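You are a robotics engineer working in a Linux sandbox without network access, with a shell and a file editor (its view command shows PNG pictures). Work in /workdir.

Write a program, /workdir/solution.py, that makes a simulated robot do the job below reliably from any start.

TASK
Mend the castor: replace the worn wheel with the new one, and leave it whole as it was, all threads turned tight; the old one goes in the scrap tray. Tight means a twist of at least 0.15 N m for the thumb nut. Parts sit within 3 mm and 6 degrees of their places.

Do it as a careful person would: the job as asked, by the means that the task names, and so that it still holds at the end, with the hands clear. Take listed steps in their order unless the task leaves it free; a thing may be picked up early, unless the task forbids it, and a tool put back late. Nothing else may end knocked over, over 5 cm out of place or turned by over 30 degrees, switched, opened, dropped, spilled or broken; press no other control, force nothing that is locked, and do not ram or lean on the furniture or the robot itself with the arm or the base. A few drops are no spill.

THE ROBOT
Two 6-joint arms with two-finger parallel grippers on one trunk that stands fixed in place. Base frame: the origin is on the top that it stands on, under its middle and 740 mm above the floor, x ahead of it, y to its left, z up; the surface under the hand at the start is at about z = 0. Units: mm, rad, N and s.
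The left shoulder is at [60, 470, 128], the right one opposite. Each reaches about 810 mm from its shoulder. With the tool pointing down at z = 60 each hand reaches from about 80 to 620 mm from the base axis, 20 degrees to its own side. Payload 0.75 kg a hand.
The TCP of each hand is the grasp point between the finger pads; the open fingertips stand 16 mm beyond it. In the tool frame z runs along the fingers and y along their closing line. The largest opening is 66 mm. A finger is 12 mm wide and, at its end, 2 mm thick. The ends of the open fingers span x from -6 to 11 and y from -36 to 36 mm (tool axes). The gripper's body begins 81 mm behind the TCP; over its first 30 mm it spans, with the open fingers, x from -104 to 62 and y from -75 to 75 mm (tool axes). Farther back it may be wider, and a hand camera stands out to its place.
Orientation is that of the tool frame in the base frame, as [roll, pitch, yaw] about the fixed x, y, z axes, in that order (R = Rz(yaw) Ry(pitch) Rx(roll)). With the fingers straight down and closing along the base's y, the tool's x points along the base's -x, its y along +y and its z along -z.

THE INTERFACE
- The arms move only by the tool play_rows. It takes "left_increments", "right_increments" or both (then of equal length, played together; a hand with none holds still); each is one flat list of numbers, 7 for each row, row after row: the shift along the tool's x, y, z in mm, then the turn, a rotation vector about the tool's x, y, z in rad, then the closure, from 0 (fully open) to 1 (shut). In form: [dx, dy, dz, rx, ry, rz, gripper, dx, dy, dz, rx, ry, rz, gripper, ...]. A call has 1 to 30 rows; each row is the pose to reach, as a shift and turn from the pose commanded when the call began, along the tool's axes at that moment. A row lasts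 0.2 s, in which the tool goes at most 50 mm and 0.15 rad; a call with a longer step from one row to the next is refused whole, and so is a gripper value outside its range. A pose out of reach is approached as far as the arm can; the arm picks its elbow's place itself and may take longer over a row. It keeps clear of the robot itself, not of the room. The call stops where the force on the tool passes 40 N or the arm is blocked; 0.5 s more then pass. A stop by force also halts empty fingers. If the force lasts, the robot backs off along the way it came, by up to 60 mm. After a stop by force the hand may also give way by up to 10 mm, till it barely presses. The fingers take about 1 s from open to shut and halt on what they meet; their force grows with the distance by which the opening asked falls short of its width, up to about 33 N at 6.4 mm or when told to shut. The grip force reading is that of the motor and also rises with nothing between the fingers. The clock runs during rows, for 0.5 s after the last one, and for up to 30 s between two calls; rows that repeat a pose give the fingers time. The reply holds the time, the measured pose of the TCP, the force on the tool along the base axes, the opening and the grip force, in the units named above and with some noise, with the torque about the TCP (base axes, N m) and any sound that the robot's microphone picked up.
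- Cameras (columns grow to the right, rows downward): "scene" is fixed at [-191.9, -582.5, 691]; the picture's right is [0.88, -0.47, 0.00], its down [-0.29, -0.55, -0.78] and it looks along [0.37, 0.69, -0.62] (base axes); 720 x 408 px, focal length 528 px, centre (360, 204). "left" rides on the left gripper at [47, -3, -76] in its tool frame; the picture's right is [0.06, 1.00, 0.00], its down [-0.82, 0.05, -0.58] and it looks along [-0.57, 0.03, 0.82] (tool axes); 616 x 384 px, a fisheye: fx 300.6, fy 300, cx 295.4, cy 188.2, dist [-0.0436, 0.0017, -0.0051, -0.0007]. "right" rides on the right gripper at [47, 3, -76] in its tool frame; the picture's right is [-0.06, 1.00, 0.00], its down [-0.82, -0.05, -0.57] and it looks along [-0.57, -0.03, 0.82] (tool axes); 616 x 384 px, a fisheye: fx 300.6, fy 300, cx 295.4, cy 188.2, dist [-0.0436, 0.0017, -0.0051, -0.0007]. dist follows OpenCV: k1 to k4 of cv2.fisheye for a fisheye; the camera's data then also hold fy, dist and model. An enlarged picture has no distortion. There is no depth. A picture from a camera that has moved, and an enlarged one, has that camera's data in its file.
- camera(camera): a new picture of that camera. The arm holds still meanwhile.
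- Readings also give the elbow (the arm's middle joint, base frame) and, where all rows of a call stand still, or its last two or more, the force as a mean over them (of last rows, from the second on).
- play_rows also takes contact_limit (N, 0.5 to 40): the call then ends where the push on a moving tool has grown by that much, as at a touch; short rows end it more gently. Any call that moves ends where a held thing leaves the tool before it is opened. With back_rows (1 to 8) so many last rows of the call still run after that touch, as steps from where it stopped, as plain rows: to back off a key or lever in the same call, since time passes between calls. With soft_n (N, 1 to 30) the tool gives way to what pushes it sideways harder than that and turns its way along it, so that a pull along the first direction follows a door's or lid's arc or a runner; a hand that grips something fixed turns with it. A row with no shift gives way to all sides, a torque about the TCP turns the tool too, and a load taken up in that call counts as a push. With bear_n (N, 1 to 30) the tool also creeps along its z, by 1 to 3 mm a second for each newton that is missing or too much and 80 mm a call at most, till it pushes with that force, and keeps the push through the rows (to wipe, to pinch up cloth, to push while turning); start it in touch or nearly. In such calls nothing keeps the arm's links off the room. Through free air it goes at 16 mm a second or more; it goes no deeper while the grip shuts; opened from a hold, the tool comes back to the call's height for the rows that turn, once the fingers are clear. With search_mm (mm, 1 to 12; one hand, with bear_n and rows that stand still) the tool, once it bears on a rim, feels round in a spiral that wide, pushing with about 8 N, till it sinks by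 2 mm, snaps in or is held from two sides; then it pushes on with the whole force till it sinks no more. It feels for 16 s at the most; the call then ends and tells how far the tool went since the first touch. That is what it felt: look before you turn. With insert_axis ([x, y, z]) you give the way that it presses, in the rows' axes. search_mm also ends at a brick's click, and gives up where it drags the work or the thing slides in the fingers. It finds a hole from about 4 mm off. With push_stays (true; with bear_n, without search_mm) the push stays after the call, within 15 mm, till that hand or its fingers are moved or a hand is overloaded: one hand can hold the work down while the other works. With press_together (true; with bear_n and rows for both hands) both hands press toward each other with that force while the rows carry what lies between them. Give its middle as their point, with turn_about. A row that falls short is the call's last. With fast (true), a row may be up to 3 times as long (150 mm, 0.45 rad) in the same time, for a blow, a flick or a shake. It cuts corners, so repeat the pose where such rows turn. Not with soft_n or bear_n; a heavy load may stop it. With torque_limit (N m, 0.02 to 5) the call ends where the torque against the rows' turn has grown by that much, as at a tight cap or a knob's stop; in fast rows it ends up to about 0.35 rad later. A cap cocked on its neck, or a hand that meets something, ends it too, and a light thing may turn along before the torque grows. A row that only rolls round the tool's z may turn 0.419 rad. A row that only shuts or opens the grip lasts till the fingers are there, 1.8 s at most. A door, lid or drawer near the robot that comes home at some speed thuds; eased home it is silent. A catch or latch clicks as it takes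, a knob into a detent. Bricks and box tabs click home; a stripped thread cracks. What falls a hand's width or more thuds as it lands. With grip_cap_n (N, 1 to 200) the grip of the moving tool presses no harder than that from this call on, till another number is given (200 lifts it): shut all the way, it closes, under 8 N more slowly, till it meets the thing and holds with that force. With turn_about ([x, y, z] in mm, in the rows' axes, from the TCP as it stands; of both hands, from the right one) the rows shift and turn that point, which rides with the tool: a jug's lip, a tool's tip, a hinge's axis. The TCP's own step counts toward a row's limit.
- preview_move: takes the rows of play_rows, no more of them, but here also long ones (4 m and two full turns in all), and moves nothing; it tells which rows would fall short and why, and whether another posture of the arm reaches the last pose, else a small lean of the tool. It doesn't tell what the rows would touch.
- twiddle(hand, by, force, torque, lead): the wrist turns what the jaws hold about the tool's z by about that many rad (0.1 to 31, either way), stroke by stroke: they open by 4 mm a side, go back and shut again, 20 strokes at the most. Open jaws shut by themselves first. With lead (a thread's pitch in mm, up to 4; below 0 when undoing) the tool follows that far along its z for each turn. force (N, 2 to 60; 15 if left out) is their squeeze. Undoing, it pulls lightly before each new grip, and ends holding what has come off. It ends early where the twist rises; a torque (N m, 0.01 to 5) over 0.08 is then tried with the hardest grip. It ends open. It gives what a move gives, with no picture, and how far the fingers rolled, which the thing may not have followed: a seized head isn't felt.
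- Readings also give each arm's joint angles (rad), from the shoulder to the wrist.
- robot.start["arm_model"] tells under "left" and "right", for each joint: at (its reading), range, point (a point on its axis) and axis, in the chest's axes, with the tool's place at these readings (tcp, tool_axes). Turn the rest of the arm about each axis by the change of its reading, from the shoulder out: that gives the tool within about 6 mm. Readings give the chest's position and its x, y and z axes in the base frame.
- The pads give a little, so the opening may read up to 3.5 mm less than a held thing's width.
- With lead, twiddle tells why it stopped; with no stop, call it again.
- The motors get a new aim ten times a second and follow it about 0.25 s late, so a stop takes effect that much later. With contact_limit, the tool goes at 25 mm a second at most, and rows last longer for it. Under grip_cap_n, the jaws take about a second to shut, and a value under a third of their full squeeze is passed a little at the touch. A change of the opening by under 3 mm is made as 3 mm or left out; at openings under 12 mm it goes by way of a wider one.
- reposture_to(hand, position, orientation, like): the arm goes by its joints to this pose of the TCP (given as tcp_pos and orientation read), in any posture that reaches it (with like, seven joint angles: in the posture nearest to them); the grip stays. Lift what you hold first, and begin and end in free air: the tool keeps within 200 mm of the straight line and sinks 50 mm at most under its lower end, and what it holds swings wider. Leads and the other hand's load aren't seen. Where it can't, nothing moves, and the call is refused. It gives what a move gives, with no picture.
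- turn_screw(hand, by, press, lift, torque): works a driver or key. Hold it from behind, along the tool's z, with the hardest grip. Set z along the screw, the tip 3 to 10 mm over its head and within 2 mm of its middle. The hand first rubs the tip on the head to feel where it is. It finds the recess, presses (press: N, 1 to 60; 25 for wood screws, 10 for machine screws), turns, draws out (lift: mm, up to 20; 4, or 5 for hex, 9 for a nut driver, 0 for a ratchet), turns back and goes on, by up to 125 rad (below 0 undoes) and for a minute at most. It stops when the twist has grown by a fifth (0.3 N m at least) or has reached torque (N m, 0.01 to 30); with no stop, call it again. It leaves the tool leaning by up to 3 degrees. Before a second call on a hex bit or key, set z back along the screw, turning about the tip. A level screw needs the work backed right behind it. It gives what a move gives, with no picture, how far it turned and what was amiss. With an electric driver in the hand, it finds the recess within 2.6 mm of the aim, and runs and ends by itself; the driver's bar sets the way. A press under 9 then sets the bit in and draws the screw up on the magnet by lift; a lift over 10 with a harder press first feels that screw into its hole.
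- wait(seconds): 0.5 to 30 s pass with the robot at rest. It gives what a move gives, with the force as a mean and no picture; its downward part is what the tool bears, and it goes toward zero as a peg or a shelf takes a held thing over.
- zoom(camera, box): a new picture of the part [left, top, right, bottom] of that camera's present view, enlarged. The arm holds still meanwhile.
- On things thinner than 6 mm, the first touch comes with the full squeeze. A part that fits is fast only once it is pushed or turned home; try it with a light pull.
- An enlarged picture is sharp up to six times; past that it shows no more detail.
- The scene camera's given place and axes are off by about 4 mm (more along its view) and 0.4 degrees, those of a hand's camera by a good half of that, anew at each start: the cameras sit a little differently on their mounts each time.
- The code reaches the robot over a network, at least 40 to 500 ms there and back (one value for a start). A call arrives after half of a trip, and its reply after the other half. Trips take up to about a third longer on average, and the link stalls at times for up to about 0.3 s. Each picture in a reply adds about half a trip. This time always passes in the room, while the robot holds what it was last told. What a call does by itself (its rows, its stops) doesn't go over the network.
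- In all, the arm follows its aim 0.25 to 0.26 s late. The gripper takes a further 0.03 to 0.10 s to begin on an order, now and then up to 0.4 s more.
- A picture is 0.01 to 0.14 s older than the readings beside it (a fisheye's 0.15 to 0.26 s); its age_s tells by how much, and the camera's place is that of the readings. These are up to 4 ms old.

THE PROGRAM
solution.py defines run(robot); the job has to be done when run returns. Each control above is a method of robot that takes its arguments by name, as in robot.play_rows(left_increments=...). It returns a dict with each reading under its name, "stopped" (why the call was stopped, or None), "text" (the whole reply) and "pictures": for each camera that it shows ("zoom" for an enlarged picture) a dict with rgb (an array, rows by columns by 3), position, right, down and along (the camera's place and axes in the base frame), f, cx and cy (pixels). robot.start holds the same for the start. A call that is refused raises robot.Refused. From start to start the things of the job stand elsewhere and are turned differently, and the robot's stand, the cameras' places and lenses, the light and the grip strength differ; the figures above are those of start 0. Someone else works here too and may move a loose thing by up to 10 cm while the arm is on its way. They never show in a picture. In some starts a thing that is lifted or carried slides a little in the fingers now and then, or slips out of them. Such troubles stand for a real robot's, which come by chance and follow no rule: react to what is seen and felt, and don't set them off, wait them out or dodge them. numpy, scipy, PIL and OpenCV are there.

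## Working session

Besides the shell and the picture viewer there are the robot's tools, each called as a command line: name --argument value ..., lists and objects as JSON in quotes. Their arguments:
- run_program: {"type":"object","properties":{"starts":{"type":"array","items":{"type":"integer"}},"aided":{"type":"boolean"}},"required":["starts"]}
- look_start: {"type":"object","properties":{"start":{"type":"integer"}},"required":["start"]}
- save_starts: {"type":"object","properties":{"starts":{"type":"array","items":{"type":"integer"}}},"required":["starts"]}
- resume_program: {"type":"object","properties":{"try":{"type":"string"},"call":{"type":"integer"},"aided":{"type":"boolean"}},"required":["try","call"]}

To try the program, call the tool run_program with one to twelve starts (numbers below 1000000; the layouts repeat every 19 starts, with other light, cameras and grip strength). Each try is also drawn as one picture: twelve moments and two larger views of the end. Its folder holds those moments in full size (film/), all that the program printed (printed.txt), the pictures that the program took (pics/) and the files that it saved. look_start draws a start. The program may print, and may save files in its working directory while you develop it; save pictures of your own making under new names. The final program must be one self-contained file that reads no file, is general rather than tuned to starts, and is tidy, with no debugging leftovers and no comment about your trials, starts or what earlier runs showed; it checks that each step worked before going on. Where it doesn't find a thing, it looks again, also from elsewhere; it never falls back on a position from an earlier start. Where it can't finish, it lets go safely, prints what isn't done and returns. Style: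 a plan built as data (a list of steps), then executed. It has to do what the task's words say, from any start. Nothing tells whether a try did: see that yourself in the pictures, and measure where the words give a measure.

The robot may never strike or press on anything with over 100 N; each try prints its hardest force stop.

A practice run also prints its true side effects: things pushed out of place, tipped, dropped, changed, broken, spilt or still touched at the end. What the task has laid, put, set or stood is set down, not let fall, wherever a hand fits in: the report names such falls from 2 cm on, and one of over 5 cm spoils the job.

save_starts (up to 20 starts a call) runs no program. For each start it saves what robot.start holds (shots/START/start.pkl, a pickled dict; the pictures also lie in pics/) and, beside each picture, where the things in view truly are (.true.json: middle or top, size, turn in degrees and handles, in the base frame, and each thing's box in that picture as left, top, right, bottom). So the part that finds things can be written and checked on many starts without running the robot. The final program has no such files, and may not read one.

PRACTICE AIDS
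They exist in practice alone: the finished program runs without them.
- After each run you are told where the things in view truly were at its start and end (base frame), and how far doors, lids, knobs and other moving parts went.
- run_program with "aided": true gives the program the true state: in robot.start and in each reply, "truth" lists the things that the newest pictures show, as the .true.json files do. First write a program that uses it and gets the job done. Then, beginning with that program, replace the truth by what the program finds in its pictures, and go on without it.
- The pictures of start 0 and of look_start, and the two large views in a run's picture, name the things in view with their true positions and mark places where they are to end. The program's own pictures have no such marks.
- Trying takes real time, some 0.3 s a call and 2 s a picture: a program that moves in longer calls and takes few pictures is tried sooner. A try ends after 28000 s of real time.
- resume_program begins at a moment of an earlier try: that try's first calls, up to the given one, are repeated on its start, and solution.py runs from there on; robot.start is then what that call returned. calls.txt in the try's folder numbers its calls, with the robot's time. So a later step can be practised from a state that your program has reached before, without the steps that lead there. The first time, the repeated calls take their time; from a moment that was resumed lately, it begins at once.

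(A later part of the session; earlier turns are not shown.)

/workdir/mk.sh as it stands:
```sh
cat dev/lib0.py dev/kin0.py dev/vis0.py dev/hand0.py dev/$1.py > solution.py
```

```bash
cd /workdir; ls; ls src dev runs; wc -l src/*.py dev/*.py; cat src/a.py
```

```text
dev
mk.sh
pics
runs
shots
solution.py
src
start0
v
dev:
ba0.py
ba1.py
cal1.py
cal2.py
col.py
e1.py
e10.py
e11.py
e12.py
e13.py
e14.py
e15.py
e16.py
e17.py
e2.py
e3.py
e4.py
e5.py
e6.py
e7.py
e8.py
e9.py
hand0.py
k1.py
kin0.py
leaf.py
lib0.py
off.py
plot.py
sheet.py
t1.py
vis0.py

runs:
002_start1
003_start18
004_start0
005_start2
006_start5
007_start5
008_start15
008_start3
009_start3
010_start3
011_start3
012_start3
013_start3
014_start3
015_start3
016_start3
017_start3
018_start3
019_start3
020_start3
021_start1
021_start12
021_start5

src:
a.py
b.py
c.py
  254 src/a.py
  201 src/b.py
   50 src/c.py
   32 dev/ba0.py
   37 dev/ba1.py
   22 dev/cal1.py
   43 dev/cal2.py
   16 dev/col.py
   25 dev/e1.py
   27 dev/e10.py
   23 dev/e11.py
   12 dev/e12.py
   13 dev/e13.py
    9 dev/e14.py
   17 dev/e15.py
    8 dev/e16.py
   31 dev/e17.py
   26 dev/e2.py
   23 dev/e3.py
   25 dev/e4.py
   25 dev/e5.py
   11 dev/e6.py
   15 dev/e7.py
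   27 dev/e8.py
   17 dev/e9.py
   74 dev/hand0.py
   42 dev/k1.py
   19 dev/kin0.py
   17 dev/leaf.py
   35 dev/lib0.py
   10 dev/off.py
   11 dev/plot.py
   14 dev/sheet.py
   38 dev/t1.py
  108 dev/vis0.py
 1357 total
"""Mend a trolley castor: replace its worn wheel and put it together again.

The castor is clamped in a jig with its axle upright. On the axle sit, from below, the wheel,
a spacer, a thumb nut and a cap. PLAN, at the end of the file, lists the steps of the job.
Units are mm, rad and N, in the robot's base frame.
"""
from dataclasses import dataclass
from typing import Callable

import cv2
import numpy as np
from scipy.spatial.transform import Rotation

# ---------------------------------------------------------------------------- geometry

UP = np.array([0., 0., 1.])
FINGERS_DOWN = np.diag([-1., 1., -1.])


def rotation(vector):
    vector = np.asarray(vector, float)
    return Rotation.from_rotvec(vector.reshape(-1, 3)).as_matrix().reshape(vector.shape + (3,))


def rotation_vector(matrix):
    return Rotation.from_matrix(matrix).as_rotvec()


def about(axis, angle):
    return rotation(np.multiply.outer(angle, axis))


def attitude(yaw, lean):
    """Tool axes with a level closing line. A positive lean brings the camera more overhead."""
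    return about(UP, yaw) @ about([0., 1., 0.], lean) @ FINGERS_DOWN


def turned(matrix, vector):
    return (matrix @ np.asarray(vector, float)[..., None])[..., 0]


def angle_between(first, second, axis):
    """The turn about the axis that takes the first direction towards the second."""
    def dot(a, b):
        return np.sum(a * b, -1)
    return np.arctan2(dot(np.cross(first, second), axis),
                      dot(first, second) - dot(first, axis) * dot(second, axis))


def wrapped(angle):
    return (angle + np.pi) % (2 * np.pi) - np.pi


def length(vector):
    return np.linalg.norm(vector, axis=-1)


def apart(first, second):
    """The level distance between two places."""
    return length(np.asarray(first)[..., :2] - np.asarray(second)[..., :2])


def at_height(place, height):
    return np.array([place[0], place[1], height], float)


def grid(*values):
    return np.stack(np.meshgrid(*values, indexing='ij'), -1).reshape(-1, len(values)).astype(float)


def ring(radius, height, count=48, middle=(0, 0)):
    angles = np.arange(count) * 2 * np.pi / count
    return np.c_[middle[0] + radius * np.cos(angles), middle[1] + radius * np.sin(angles),
                 np.full(count, float(height))]


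def rim(xs, ys, height, count=5):
    """Points along the sides of a level rectangle."""
    return np.r_[grid(np.linspace(*xs, count), ys, [height]),
                 grid(xs, np.linspace(*ys, count)[1:-1], [height])]


def placed(points, stand):
    """Points of a thing in the base frame. A stand is its x, y and yaw on the bench."""
    stand = np.asarray(stand, float)
    return points @ about(UP, stand[..., 2]).swapaxes(-1, -2) + (stand * [1, 1, 0])[..., None, :]


def seen_from(points, stand):
    """Points of the base frame in the frame of a thing."""
    return (points - stand * [1, 1, 0]) @ about(UP, stand[2])


def signed_distance(gaps):
    """The distance to a solid, from how far a point is beyond its sides; negative inside."""
    return length(np.maximum(gaps, 0)) + np.minimum(gaps.max(-1), 0)


def box_distance(points, low, high):
    return signed_distance(np.maximum(low - points, points - high))


def post_distance(points, middle, radius, top):
    return signed_distance(np.stack([apart(points, middle) - radius, points[..., 2] - top], -1))


# ---------------------------------------------------------------------------- colours

@dataclass(frozen=True)
class Colour:
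    """A range of colours in a picture that is balanced to make the bench white."""
    hue: float
    hue_span: float
    saturation: tuple
    chroma: float = -1.
    brightest: float = 9.

    def likeness(self, rgb):
        """From 0 to 1: how well each pixel fits."""
        hsv = cv2.cvtColor(np.float32(rgb).reshape(1, -1, 3), cv2.COLOR_RGB2HSV)
        hue, saturation, value = np.moveaxis(hsv.reshape(rgb.shape), -1, 0)
        margins = [(self.hue_span - abs((hue - self.hue + 180) % 360 - 180)) / 10,
                   (saturation - self.saturation[0]) / .3, (self.saturation[1] - saturation) / .2,
                   (saturation * value - self.chroma) / (self.chroma if self.chroma > 0 else .1),
                   (self.brightest - value) / .3]
        return np.clip(np.min(margins, 0) + .5, 0, 1)


GREEN = Colour(134, 35, (.27, 2), .05)
RED = Colour(2, 22, (.36, 2), .26)
BRASS = Colour(40, 17, (.3, 2), .11)
YELLOW = Colour(48, 9, (.45, 2), .2)
BLUE = Colour(219, 20, (.38, 2), .06)
DARK = Colour(0, 200, (-1, .55), brightest=.53)


@dataclass(frozen=True)
class Edge:
    """How an outline shows: a shade that rises outwards, and a test of the two sides."""
    shade: Callable
    sides: Callable


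def edge_of(colour):
    return Edge(lambda rgb: -colour.likeness(rgb),
                lambda inner, outer: (colour.likeness(inner) > .5) & (colour.likeness(outer) < .5))


def blueness(rgb):
    return (rgb[..., 2] - rgb[..., 0]) / (rgb[..., 2] + rgb[..., 0] + .05)


PLATE_EDGE = Edge(lambda rgb: rgb[..., 0], lambda inner, outer:
                  (blueness(inner) > .06) & (blueness(outer) < .08) & (outer[..., 0] > .5))
BOLT_EDGE = Edge(lambda rgb: -rgb[..., 0], lambda inner, outer:
                 (blueness(outer) > .15) & (blueness(inner) < .12) & (inner[..., 0] > .35))
FINGER_EDGE = Edge(lambda rgb: rgb.mean(-1), lambda inner, outer:
                   (inner.mean(-1) < .55) & (outer.mean(-1) > inner.mean(-1) + .25))

# ---------------------------------------------------------------------------- the things


@dataclass(frozen=True)
class Part:
    """A round part. Its place is the middle of its underside."""
    name: str
    radius: float
    height: float
    seat: float          # the height of its place on the axle
    tips: float          # how far over its place the fingertips hold it
    colour: Colour
    profile: tuple       # (radius, height) of the rings that bound its coloured region

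    @property
    def outline(self):
        return np.concatenate([ring(radius, height) for radius, height in self.profile])


CAP = Part('cap', 19.5, 25, 75, 5, GREEN, ((19.6, 0), (19.6, 22.5), (17.5, 25)))
NUT = Part('thumb nut', 12.3, 11, 82, 2, BRASS, ((12.4, 0), (12.4, 11)))
SPACER = Part('spacer', 15, 8, 74, 1, DARK, ((15, 0), (15, 8)))
WORN_WHEEL = Part('worn wheel', 28.5, 22, 52, 5, DARK, ((25, 0), (28.5, 5), (28.5, 17), (25, 22)))
NEW_WHEEL = Part('new wheel', 28.5, 22, 52, 5, RED, ((20.5, 22),))

AXLE_TOP = 95.
THREAD_TOP = 90.     # the place of the nut where it leaves the thread
PITCH = 1.25

# The jig's frame has its origin under the axle and its x towards the clamp.
PLATE = np.array([[-45.8, -59.75, 0], [113.6, 59.75, 5.3]])
CLAMP = np.array([[65.4, -29.6, 48.7], [96.3, 29.6, 59.7]])
STEM = np.array([[25, -16, 0], [66, 16, 57]])
JIG_SOLIDS = ([(grid(*PLATE.T), PLATE_EDGE), (grid(*CLAMP.T), PLATE_EDGE)]
              + [(ring(5.73, 10.15, 6, bolt), BOLT_EDGE) for bolt in grid([-34.15, 101.9], [-48, 48])]
              + [(ring(5.8, 64.1, 6, bolt), BOLT_EDGE) for bolt in grid([80.9], [-20, 20])])

TRAY = np.array([[-65., -80., 0.], [65., 80., 40.]])
TRAY_FLOOR = 4.
TRAY_SOLIDS = [(np.concatenate([ring(12, height, 16, corner * (TRAY[1, :2] - inset))
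                                for corner in grid([-1, 1], [-1, 1])
                                for height, inset in ((0, 16), (40, 12))]), edge_of(YELLOW))]

# The leaflet's frame has its origin at the middle of its front edge and its x to the back.
LEAFLET_SLOPE = np.radians(60)
LEAFLET = np.array([[0., -210., 0.], [195., 210., 265.]])


def on_leaflet(*blots):
    """Points in drawings on the leaflet, each given by its place on the sheet and its radius."""
    flat = np.concatenate([ring(radius, 0, 6, (up, across)) for across, up, radius in blots])
    return flat @ about([0., 1., 0.], LEAFLET_SLOPE)


# A pattern lists points of a thing, a colour, and a weight for showing that colour there.
JIG_PATTERN = [(rim((-38, 106), (-52, 52), 5, 6), BLUE, 1.),
               (grid([70, 81, 92], [-8, 0, 8], [60]), BLUE, .3),
               (rim((-56, 124), (-70, 70), 0, 6), BLUE, -1.),
               (ring(12, 65, 8), BLUE, -.4)]
TRAY_PATTERN = [(np.r_[rim((-52, 52), (-67, 67), 30, 6), grid([-25, 25], [-35, 0, 35], [20])], YELLOW, 1.),
                (rim((-80, 80), (-95, 95), 20, 6), YELLOW, -.7)]
LEAFLET_PATTERN = [(on_leaflet((116, 125, 7), (47, 103, 17), (165, 90, 9), (-126, 35, 11)), GREEN, .6),
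                   (on_leaflet((67, 224, 10)), RED, .15),
                   (on_leaflet((-186, 258, 6), (-150, 207, 8)), BRASS, .25)]

WORK_AREA = np.array([[-60., -450.], [520., 450.]])


def leaflet_distance(points, stand):
    own = seen_from(points, stand)
    before_sheet = own[..., 2] * np.cos(LEAFLET_SLOPE) - own[..., 0] * np.sin(LEAFLET_SLOPE)
    return np.maximum(box_distance(own, *LEAFLET), before_sheet)


def tray_distance(points, stand):
    """The distance to the tray's walls."""
    own = seen_from(points, stand)
    return np.maximum(box_distance(own, *TRAY), (TRAY[1, :2] - 8 - abs(own[..., :2])).min(-1))


def fingertips(opening):
    """The end of each finger, in the tool's frame."""
    half = np.r_[grid([-2.2, 7.7], [0, 1.7], [16.5]), grid([-5.7, 11.7], [0, 11.4], [-4])]
    return [(half + [0, opening / 2, 0]) * [1, side, 1] for side in (-1, 1)]


def fingers(opening):
    """Each whole finger, in the tool's frame."""
    root = np.r_[grid([-10, 16], [0, 24], [-28]), grid([-15, 21], [0, 38], [-52])] + [0, opening / 2, 0]
    return [np.r_[tip, root * [1, side, 1]] for tip, side in zip(fingertips(opening), (-1, 1))]


GRIPPER_BODY = np.r_[grid(np.linspace(-104, 62, 6), np.linspace(-75, 75, 5), [-81]),
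                     grid([-115, -25, 65], [-75, 0, 75], [-140]), grid([30, 62], [-20, 20], [-64])]
```

```bash
cd /workdir; cat src/b.py src/c.py; cat dev/t1.py; cat dev/mk.sh 2>/dev/null
```

```text
# ---------------------------------------------------------------------------- pictures

class View:
    """A picture without distortion and the place of its camera."""

    def __init__(self, picture):
        self.focal = picture['f']
        self.centre = np.array([picture['cx'], picture['cy']])
        self.position = np.array(picture['position'], float)
        self.axes = Rotation.from_matrix(
            np.array([picture['right'], picture['down'], picture['along']], float).T).as_matrix()
        rgb = np.float32(picture['rgb'])
        pixels = cv2.GaussianBlur(rgb, (0, 0), 2)[::4, ::4].reshape(-1, 3)
        brightness = pixels.mean(1)
        saturation = np.ptp(pixels, axis=1) / (brightness + 1)
        plain = saturation <= max(.3, np.percentile(saturation, 10))
        plain &= brightness >= .6 * np.percentile(brightness[plain], 90)
        self.image = cv2.GaussianBlur(rgb / np.maximum(np.median(pixels[plain], 0), 1), (0, 0), 1)
        self.open = np.zeros(rgb.shape[:2], np.uint8)
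        self.open[2:-2, 2:-2] = 1

    def project(self, points, position=None, axes=None):
        own = ((points - (self.position if position is None else position))
               @ (self.axes if axes is None else axes))
        return self.centre + self.focal * own[..., :2] / np.maximum(own[..., 2:], 1.)

    def at_height(self, pixel, height):
        """The point at this height that the pixel shows."""
        ray = self.axes @ np.append((pixel - self.centre) / self.focal, 1)
        return self.position + ray * (height - self.position[2]) / min(ray[2], -1e-3)

    def hide(self, points, margin=0):
        """Leave out what a convex solid covers."""
        hull = cv2.convexHull(np.int32(self.project(points)))
        cv2.fillConvexPoly(self.open, hull, 0)
        if margin:
            cv2.polylines(self.open, [hull], True, 0, 2 * margin)

    def mask(self, colour):
        return colour.likeness(self.image) * self.open

    def colours(self, pixels):
        return cv2.remap(self.image, np.float32(pixels), None, cv2.INTER_LINEAR,
                         borderMode=cv2.BORDER_REPLICATE)

    def shows(self, pixels):
        return looked_up(self.open, pixels) > 0


def looked_up(image, pixels):
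    columns, rows = np.moveaxis(np.int32(np.clip(pixels + .5, 0, np.array(image.shape[1::-1]) - 1)), -1, 0)
    return image[rows, columns]


def best_stand(views, pattern, low, high):
    """The stand between two bounds at which a pattern fits the pictures best, and its score."""
    masks = [{colour: view.mask(colour) for _, colour, _ in pattern} for view in views]

    def scores(stands):
        total = np.zeros(len(stands))
        for points, colour, weight in pattern:
            shown = [looked_up(mask[colour], view.project(placed(points, stands)))
                     for view, mask in zip(views, masks)]
            total += weight * np.max(shown, 0).mean(1)
        return total

    steps = np.array([12., 12., .13])
    stands = grid(*[np.arange(a, b + step / 2, step) for a, b, step in zip(low, high, steps)])
    coarse = np.concatenate([scores(some) for some in np.array_split(stands, len(stands) // 4000 + 1)])
    nearby = grid(*[np.linspace(-1, 1, 7)] * 3) * steps
    stands = np.concatenate([stand + nearby for stand in stands[np.argsort(-coarse)[:6]]])
    fine = scores(stands)
    best = (fine > fine.max() - .02) & (abs(stands - stands[fine.argmax()]) < 2 * steps).all(1)
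    return stands[best].mean(0), fine.max()


def outline_of(pixels):
    """Samples along the hull of some pixels: the two corners each lies between, it, and its normal."""
    first = cv2.convexHull(np.float32(pixels), returnPoints=False)[:, 0]
    second = np.roll(first, -1)
    sides = pixels[second] - pixels[first]
    lengths = np.maximum(length(sides), 1e-6)
    run = np.append(0, np.cumsum(lengths))
    count = int(np.clip(run[-1] / 4, 24, 400))
    along = (np.arange(count) + .5) * run[-1] / count
    side = np.searchsorted(run, along) - 1
    samples = pixels[first[side]] + sides[side] * ((along - run[side]) / lengths[side])[:, None]
    normals = sides[side, ::-1] * [1, -1] / lengths[side, None]
    normals *= np.sign(np.sum(normals * (samples - pixels[first].mean(0)), 1))[:, None]
    return first[side], second[side], samples, normals


def edges_near(view, samples, normals, edge, reach):
    """For each sample of an outline: whether an edge crosses its normal, and where."""
    side = int(np.clip(np.ptp(samples, axis=0).max() / 8, 2, 4))
    offsets = np.arange(-reach - side - 1, reach + side + 2.)
    pixels = samples[:, None] + offsets[:, None] * normals[:, None]
    across = 1.5 * normals[:, None, ::-1] * [1, -1]
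    colours = sum(view.colours(pixels + k * across) for k in (-1, 0, 1)) / 3
    slope = np.gradient(edge.shade(colours), axis=1)
    shown = view.shows(pixels)
    k = np.arange(side + 1, len(offsets) - side - 1)
    peaks = ((slope[:, k] >= slope[:, k - 1]) & (slope[:, k] > slope[:, k + 1]) & (slope[:, k] > .03)
             & edge.sides(colours[:, k - side], colours[:, k + side])
             & shown[:, k - side] & shown[:, k + side])
    score = peaks * slope[:, k] * np.exp(-.5 * (offsets[k] / reach) ** 2)
    best, rows = k[score.argmax(1)], np.arange(len(samples))
    before, peak, after = (slope[rows, best + step] for step in (-1, 0, 1))
    shift = np.clip(.5 * (before - after) / np.minimum(before - 2 * peak + after, -1e-9), -1, 1)
    return score.max(1) > 0, samples + (offsets[best] + shift)[:, None] * normals


@dataclass
class Fit:
    values: np.ndarray
    covariance: np.ndarray
    support: float       # the share of the outlines that lies on edges of the picture


def fit_outlines(view, solids, project, expected, covariance, reaches, start=None, tolerance=1.5):
    """Adjust some values till the outlines of convex solids lie on the picture's edges.

    project(values) gives the pixels of all the solids' corners. The edges are sought within
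    each of the reaches in turn, and weighed against what was expected of the values.
    """
    values = np.array(expected if start is None else start, float)
    prior = np.linalg.inv(covariance)
    bounds = np.cumsum([0] + [len(points) for points, _ in solids])
    for reach in reaches:
        corners = project(values)
        matches = []
        for (_, edge), begin, end in zip(solids, bounds, bounds[1:]):
            first, second, samples, normals = outline_of(corners[begin:end])
            matches.append((first + begin, second + begin, *edges_near(view, samples, normals, edge, reach)))
        first, second, found, edges = (np.concatenate(column) for column in zip(*matches))
        first, second, edges = first[found], second[found], edges[found]

        def misses(pixels):
            side, to_edge = pixels[second] - pixels[first], edges - pixels[first]
            return (side[:, 0] * to_edge[:, 1] - side[:, 1] * to_edge[:, 0]) / np.maximum(length(side), 1e-6)

        miss = misses(corners)
        slopes = np.stack([(misses(project(values + nudge)) - miss) / 1e-4
                           for nudge in np.eye(len(values)) * 1e-4], 1)
        step = np.zeros(len(values))
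        for width in (4, 2, 1, 1, 1):
            scale = max(tolerance / 2, reach / 6) * width
            weights = (1 + ((miss + slopes @ step) / scale) ** 2) ** -2 / max(2, scale) ** 2
            information = prior + slopes.T @ (slopes * weights[:, None])
            step = -np.linalg.solve(information, slopes.T @ (weights * miss) + prior @ (values - expected))
        values = values + step
    return Fit(values, np.linalg.inv(information), np.sum(abs(miss + slopes @ step) < tolerance) / len(found))


def fit_stand(view, solids, stand, reach):
    """Refine the stand of a thing on the bench."""
    points = np.concatenate([points for points, _ in solids])
    pixels = int(np.ceil(reach * view.focal / length(view.position - at_height(stand, 0))))
    return fit_outlines(view, solids, lambda values: view.project(placed(points, values)), stand,
                        np.diag([reach, reach, .15]) ** 2, (pixels + 3, pixels // 2 + 3, 3), tolerance=2.)


def fit_part(view, part, place, spread, hinge=(0., 1., 0.), tilt=1e-3):
    """Refine a part's place and its tilt about a level hinge.

    spread tells how far off it may be across the hinge, along the hinge and in height.
    """
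    middle = UP * part.height / 2
    points = part.outline - middle
    axes = np.stack([np.cross(hinge, UP), hinge, UP], 1)
    covariance = np.diag([0, 0, 0, tilt ** 2])
    covariance[:3, :3] = axes @ np.diag(spread) ** 2 @ axes.T
    scale = view.focal / length(view.position - place)
    reach = int(np.clip(2 * max(spread) * scale, 4, 40))

    def project(values):
        return view.project((points @ about(hinge, values[3]).T + middle) + values[:3])

    return fit_outlines(view, [(points, edge_of(part.colour))], project, np.append(place, 0), covariance,
                        (reach, reach // 2 + 2, reach // 4 + 2, 4), tolerance=max(1.2, .6 * scale))


def sightings(view, part, supports):
    """Fits of the part to every blot of its colour that is of about its size.

    supports(point) gives the heights at which a part could rest at that spot of the bench.
    """
    mask = cv2.morphologyEx(np.uint8(view.mask(part.colour) > .5), cv2.MORPH_OPEN, np.ones((3, 3)))
    _, _, stats, middles = cv2.connectedComponentsWithStats(mask)
    points = part.outline
    fits = []
    for area, middle in zip(stats[1:, cv2.CC_STAT_AREA], middles[1:]):
        for height, holds in supports:
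            place = at_height(view.at_height(middle, height + points[:, 2].mean()), height)
            if area > 15 and holds(place):
                share = area / max(1, cv2.contourArea(cv2.convexHull(np.float32(view.project(points + place)))))
                if .3 < share < 2.2:
                    fits.append(fit_part(view, part, place, (6, 6, 1.5)))
    return fits


# ---------------------------------------------------------------------------- the arms

class Setback(Exception):
    """A step went wrong, in a way after which it may be tried again."""


class Chain:
    """The kinematics of an arm with a shoulder, an elbow and a wrist of three joints."""

    JOINTS = [0, 1, 3, 4, 5, 6]

    def __init__(self, model, chest):
        self.rest, self.range, self.points, axes = (
            np.array(model[key], float)[self.JOINTS] for key in ('at', 'range', 'point', 'axis'))
        self.points += chest
        self.axes = axes / length(axes)[:, None]
        self.tcp = np.array(model['tcp']) + chest
        self.tool = Rotation.from_matrix(np.array(model['tool_axes']).T).as_matrix()
        self.shoulder, elbow, wrist = self.points[[1, 2, 4]]
        self.upper_arm, self.forearm = elbow - self.shoulder, wrist - elbow
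        self.wrist = self.tool.T @ (wrist - self.tcp)
        self.span = length(self.upper_arm) + length(self.forearm)

    def forward(self, joints):
        """The TCP and the tool's axes."""
        axes, shift = np.eye(3), np.zeros(3)
        for axis, point, angle in zip(self.axes, self.points, np.moveaxis(joints - self.rest, -1, 0)):
            pivot = axes @ point + shift
            axes = axes @ about(axis, angle)
            shift = pivot - axes @ point
        return axes @ self.tcp + shift, axes @ self.tool

    def inverse(self, tcp, axes):
        """The joints with the elbow up, and how much of the arm's span is left over."""
        swing, pitch, _, twist, bend, roll = self.axes
        reach = tcp + axes @ self.wrist - self.shoulder
        upper, fore = length(self.upper_arm), length(self.forearm)
        base = angle_between(self.upper_arm + self.forearm, reach, swing)
        elbow = (np.arccos(np.clip((length(reach) ** 2 - upper ** 2 - fore ** 2) / (2 * upper * fore), -1, 1))
                 - angle_between(self.upper_arm, self.forearm, pitch))
        shoulder = angle_between(self.upper_arm + about(pitch, elbow) @ self.forearm,
                                 turned(about(swing, -base), reach), pitch)
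        hand = about(pitch, -shoulder - elbow) @ about(swing, -base) @ axes @ self.tool.T
        bent = np.arccos(np.clip(hand @ roll @ twist, -1, 1)) - angle_between(twist, roll, bend)
        twisted = angle_between(about(bend, bent) @ roll, hand @ roll, twist)
        rolled = angle_between(bend, about(bend, -bent) @ about(twist, -twisted) @ hand @ bend, roll)
        joints = np.stack([base, shoulder, elbow, twisted, bent, rolled], -1)
        return wrapped(joints + self.rest), self.span - length(reach)

import sys,json,pickle,time,glob
from PIL import Image
for f in 'abc': exec(open(f'/workdir/src/{f}.py').read())
np.set_printoptions(precision=2,suppress=True,linewidth=170)
C={0:(190,30),1:(140,30),2:(240,80),3:(240,-20),4:(240,-20),5:(90,80),6:(140,30),7:(140,30),8:(290,-120),9:(140,-20),10:(240,-20),11:(190,-20),12:(290,30),13:(190,80),14:(240,30),15:(240,-20),16:(140,30),17:(290,-70),18:(240,-70)}
def truth(s):
    T={}
    for f in glob.glob(f'shots/{s}/pics/*.true.json'):
        d=json.load(open(f))
        for t in (d if isinstance(d,list) else d['things']):
            if 'centre' in t: T[t['name']]=t
    return T
def load(f):
    f=f.rsplit('.',1)[0]; d=json.load(open(f+'.json')); d['rgb']=np.array(Image.open(f+'.png').convert('RGB')); return d
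def sheet(ims,cols,out,k=1):
    H=max(i.shape[0] for i in ims);W=max(i.shape[1] for i in ims)
    S=np.zeros((H*((len(ims)+cols-1)//cols),W*cols,3),np.uint8)
    for n,i in enumerate(ims): S[H*(n//cols):H*(n//cols)+i.shape[0],W*(n%cols):W*(n%cols)+i.shape[1]]=i
    Image.fromarray(cv2.resize(S,None,fx=k,fy=k,interpolation=cv2.INTER_AREA)).save(out)
def shown(v,solids=(),mask=None):
    im=(np.clip(v.image/1.3,0,1)**.8*255).astype(np.uint8)
    cs,_=cv2.findContours(v.open,cv2.RETR_LIST,cv2.CHAIN_APPROX_SIMPLE); cv2.drawContours(im,cs,-1,(0,160,255),1)
    if mask is not None:
        cs,_=cv2.findContours(np.uint8(mask>.5),cv2.RETR_LIST,cv2.CHAIN_APPROX_SIMPLE); cv2.drawContours(im,cs,-1,(255,0,255),1)
    for P in solids: cv2.polylines(im,[cv2.convexHull(np.int32(v.project(P)*16))],True,(255,255,0),1,cv2.LINE_AA,4)
    return im
if __name__=='__main__':
  for s in range(19):
    st=pickle.load(open(f'shots/{s}/start.pkl','rb')); v=View(st['pictures']['scene']); T=truth(s); c=np.array([*C[s],0.]); t=time.time()
    j,sc=best_stand([v],JIG_PATTERN,[*WORK_AREA[0],-np.pi],[*WORK_AREA[1],np.pi]); f=fit_stand(v,JIG_SOLIDS,j,10); o=f.values-c
    tr,sc2=best_stand([v],TRAY_PATTERN,[*WORK_AREA[0],-np.pi/2],[*WORK_AREA[1],np.pi/2]); g=fit_stand(v,TRAY_SOLIDS,tr,15)
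    lf,sc3=best_stand([v],LEAFLET_PATTERN,[*WORK_AREA[0],-.7],[*WORK_AREA[1]+[150,0],.7])
    L=T.get('leaflet',{'centre':[375,-41],'yaw':-81}); a=np.radians(L['yaw']+90); l0=np.array([L['centre'][0]-96.5*np.cos(a),L['centre'][1]-96.5*np.sin(a),a])
    W=sightings(v,NEW_WHEEL,[(0,lambda p:leaflet_distance(np.linspace(v.position,p,60),lf).min()>0)])
    print(s,'jig',j-c,'%.2f'%sc,o,'%.2f'%f.support,'| tray',tr-c-o+[0,240,0],'%.2f'%sc2,g.values-c-o+[0,240,0],'%.2f'%g.support,'| leaf',lf-l0-o,'%.2f'%sc3,'| wheel',[((w.values[:2]-T['new wheel']['centre'][:2]-o[:2]).round(),round(w.support,2)) for w in W],'%.1fs'%(time.time()-t))
  for h in ('left','right'):
    K=Chain(st['arm_model'][h],np.array(st['chest position'])); q=np.random.default_rng(0).uniform([-1,-.5,.3,-1,.5,-3],[1.3,1,2,1,2,3],(200,6)); q2,_=K.inverse(*K.forward(q)); print(abs(q2-q).max(0)*1000)
    print(K.inverse(np.array(st[h+'_tcp_pos']),Rotation.from_euler('xyz',st[h+'_orientation']).as_matrix()),st[h+'_joint angles'])
```

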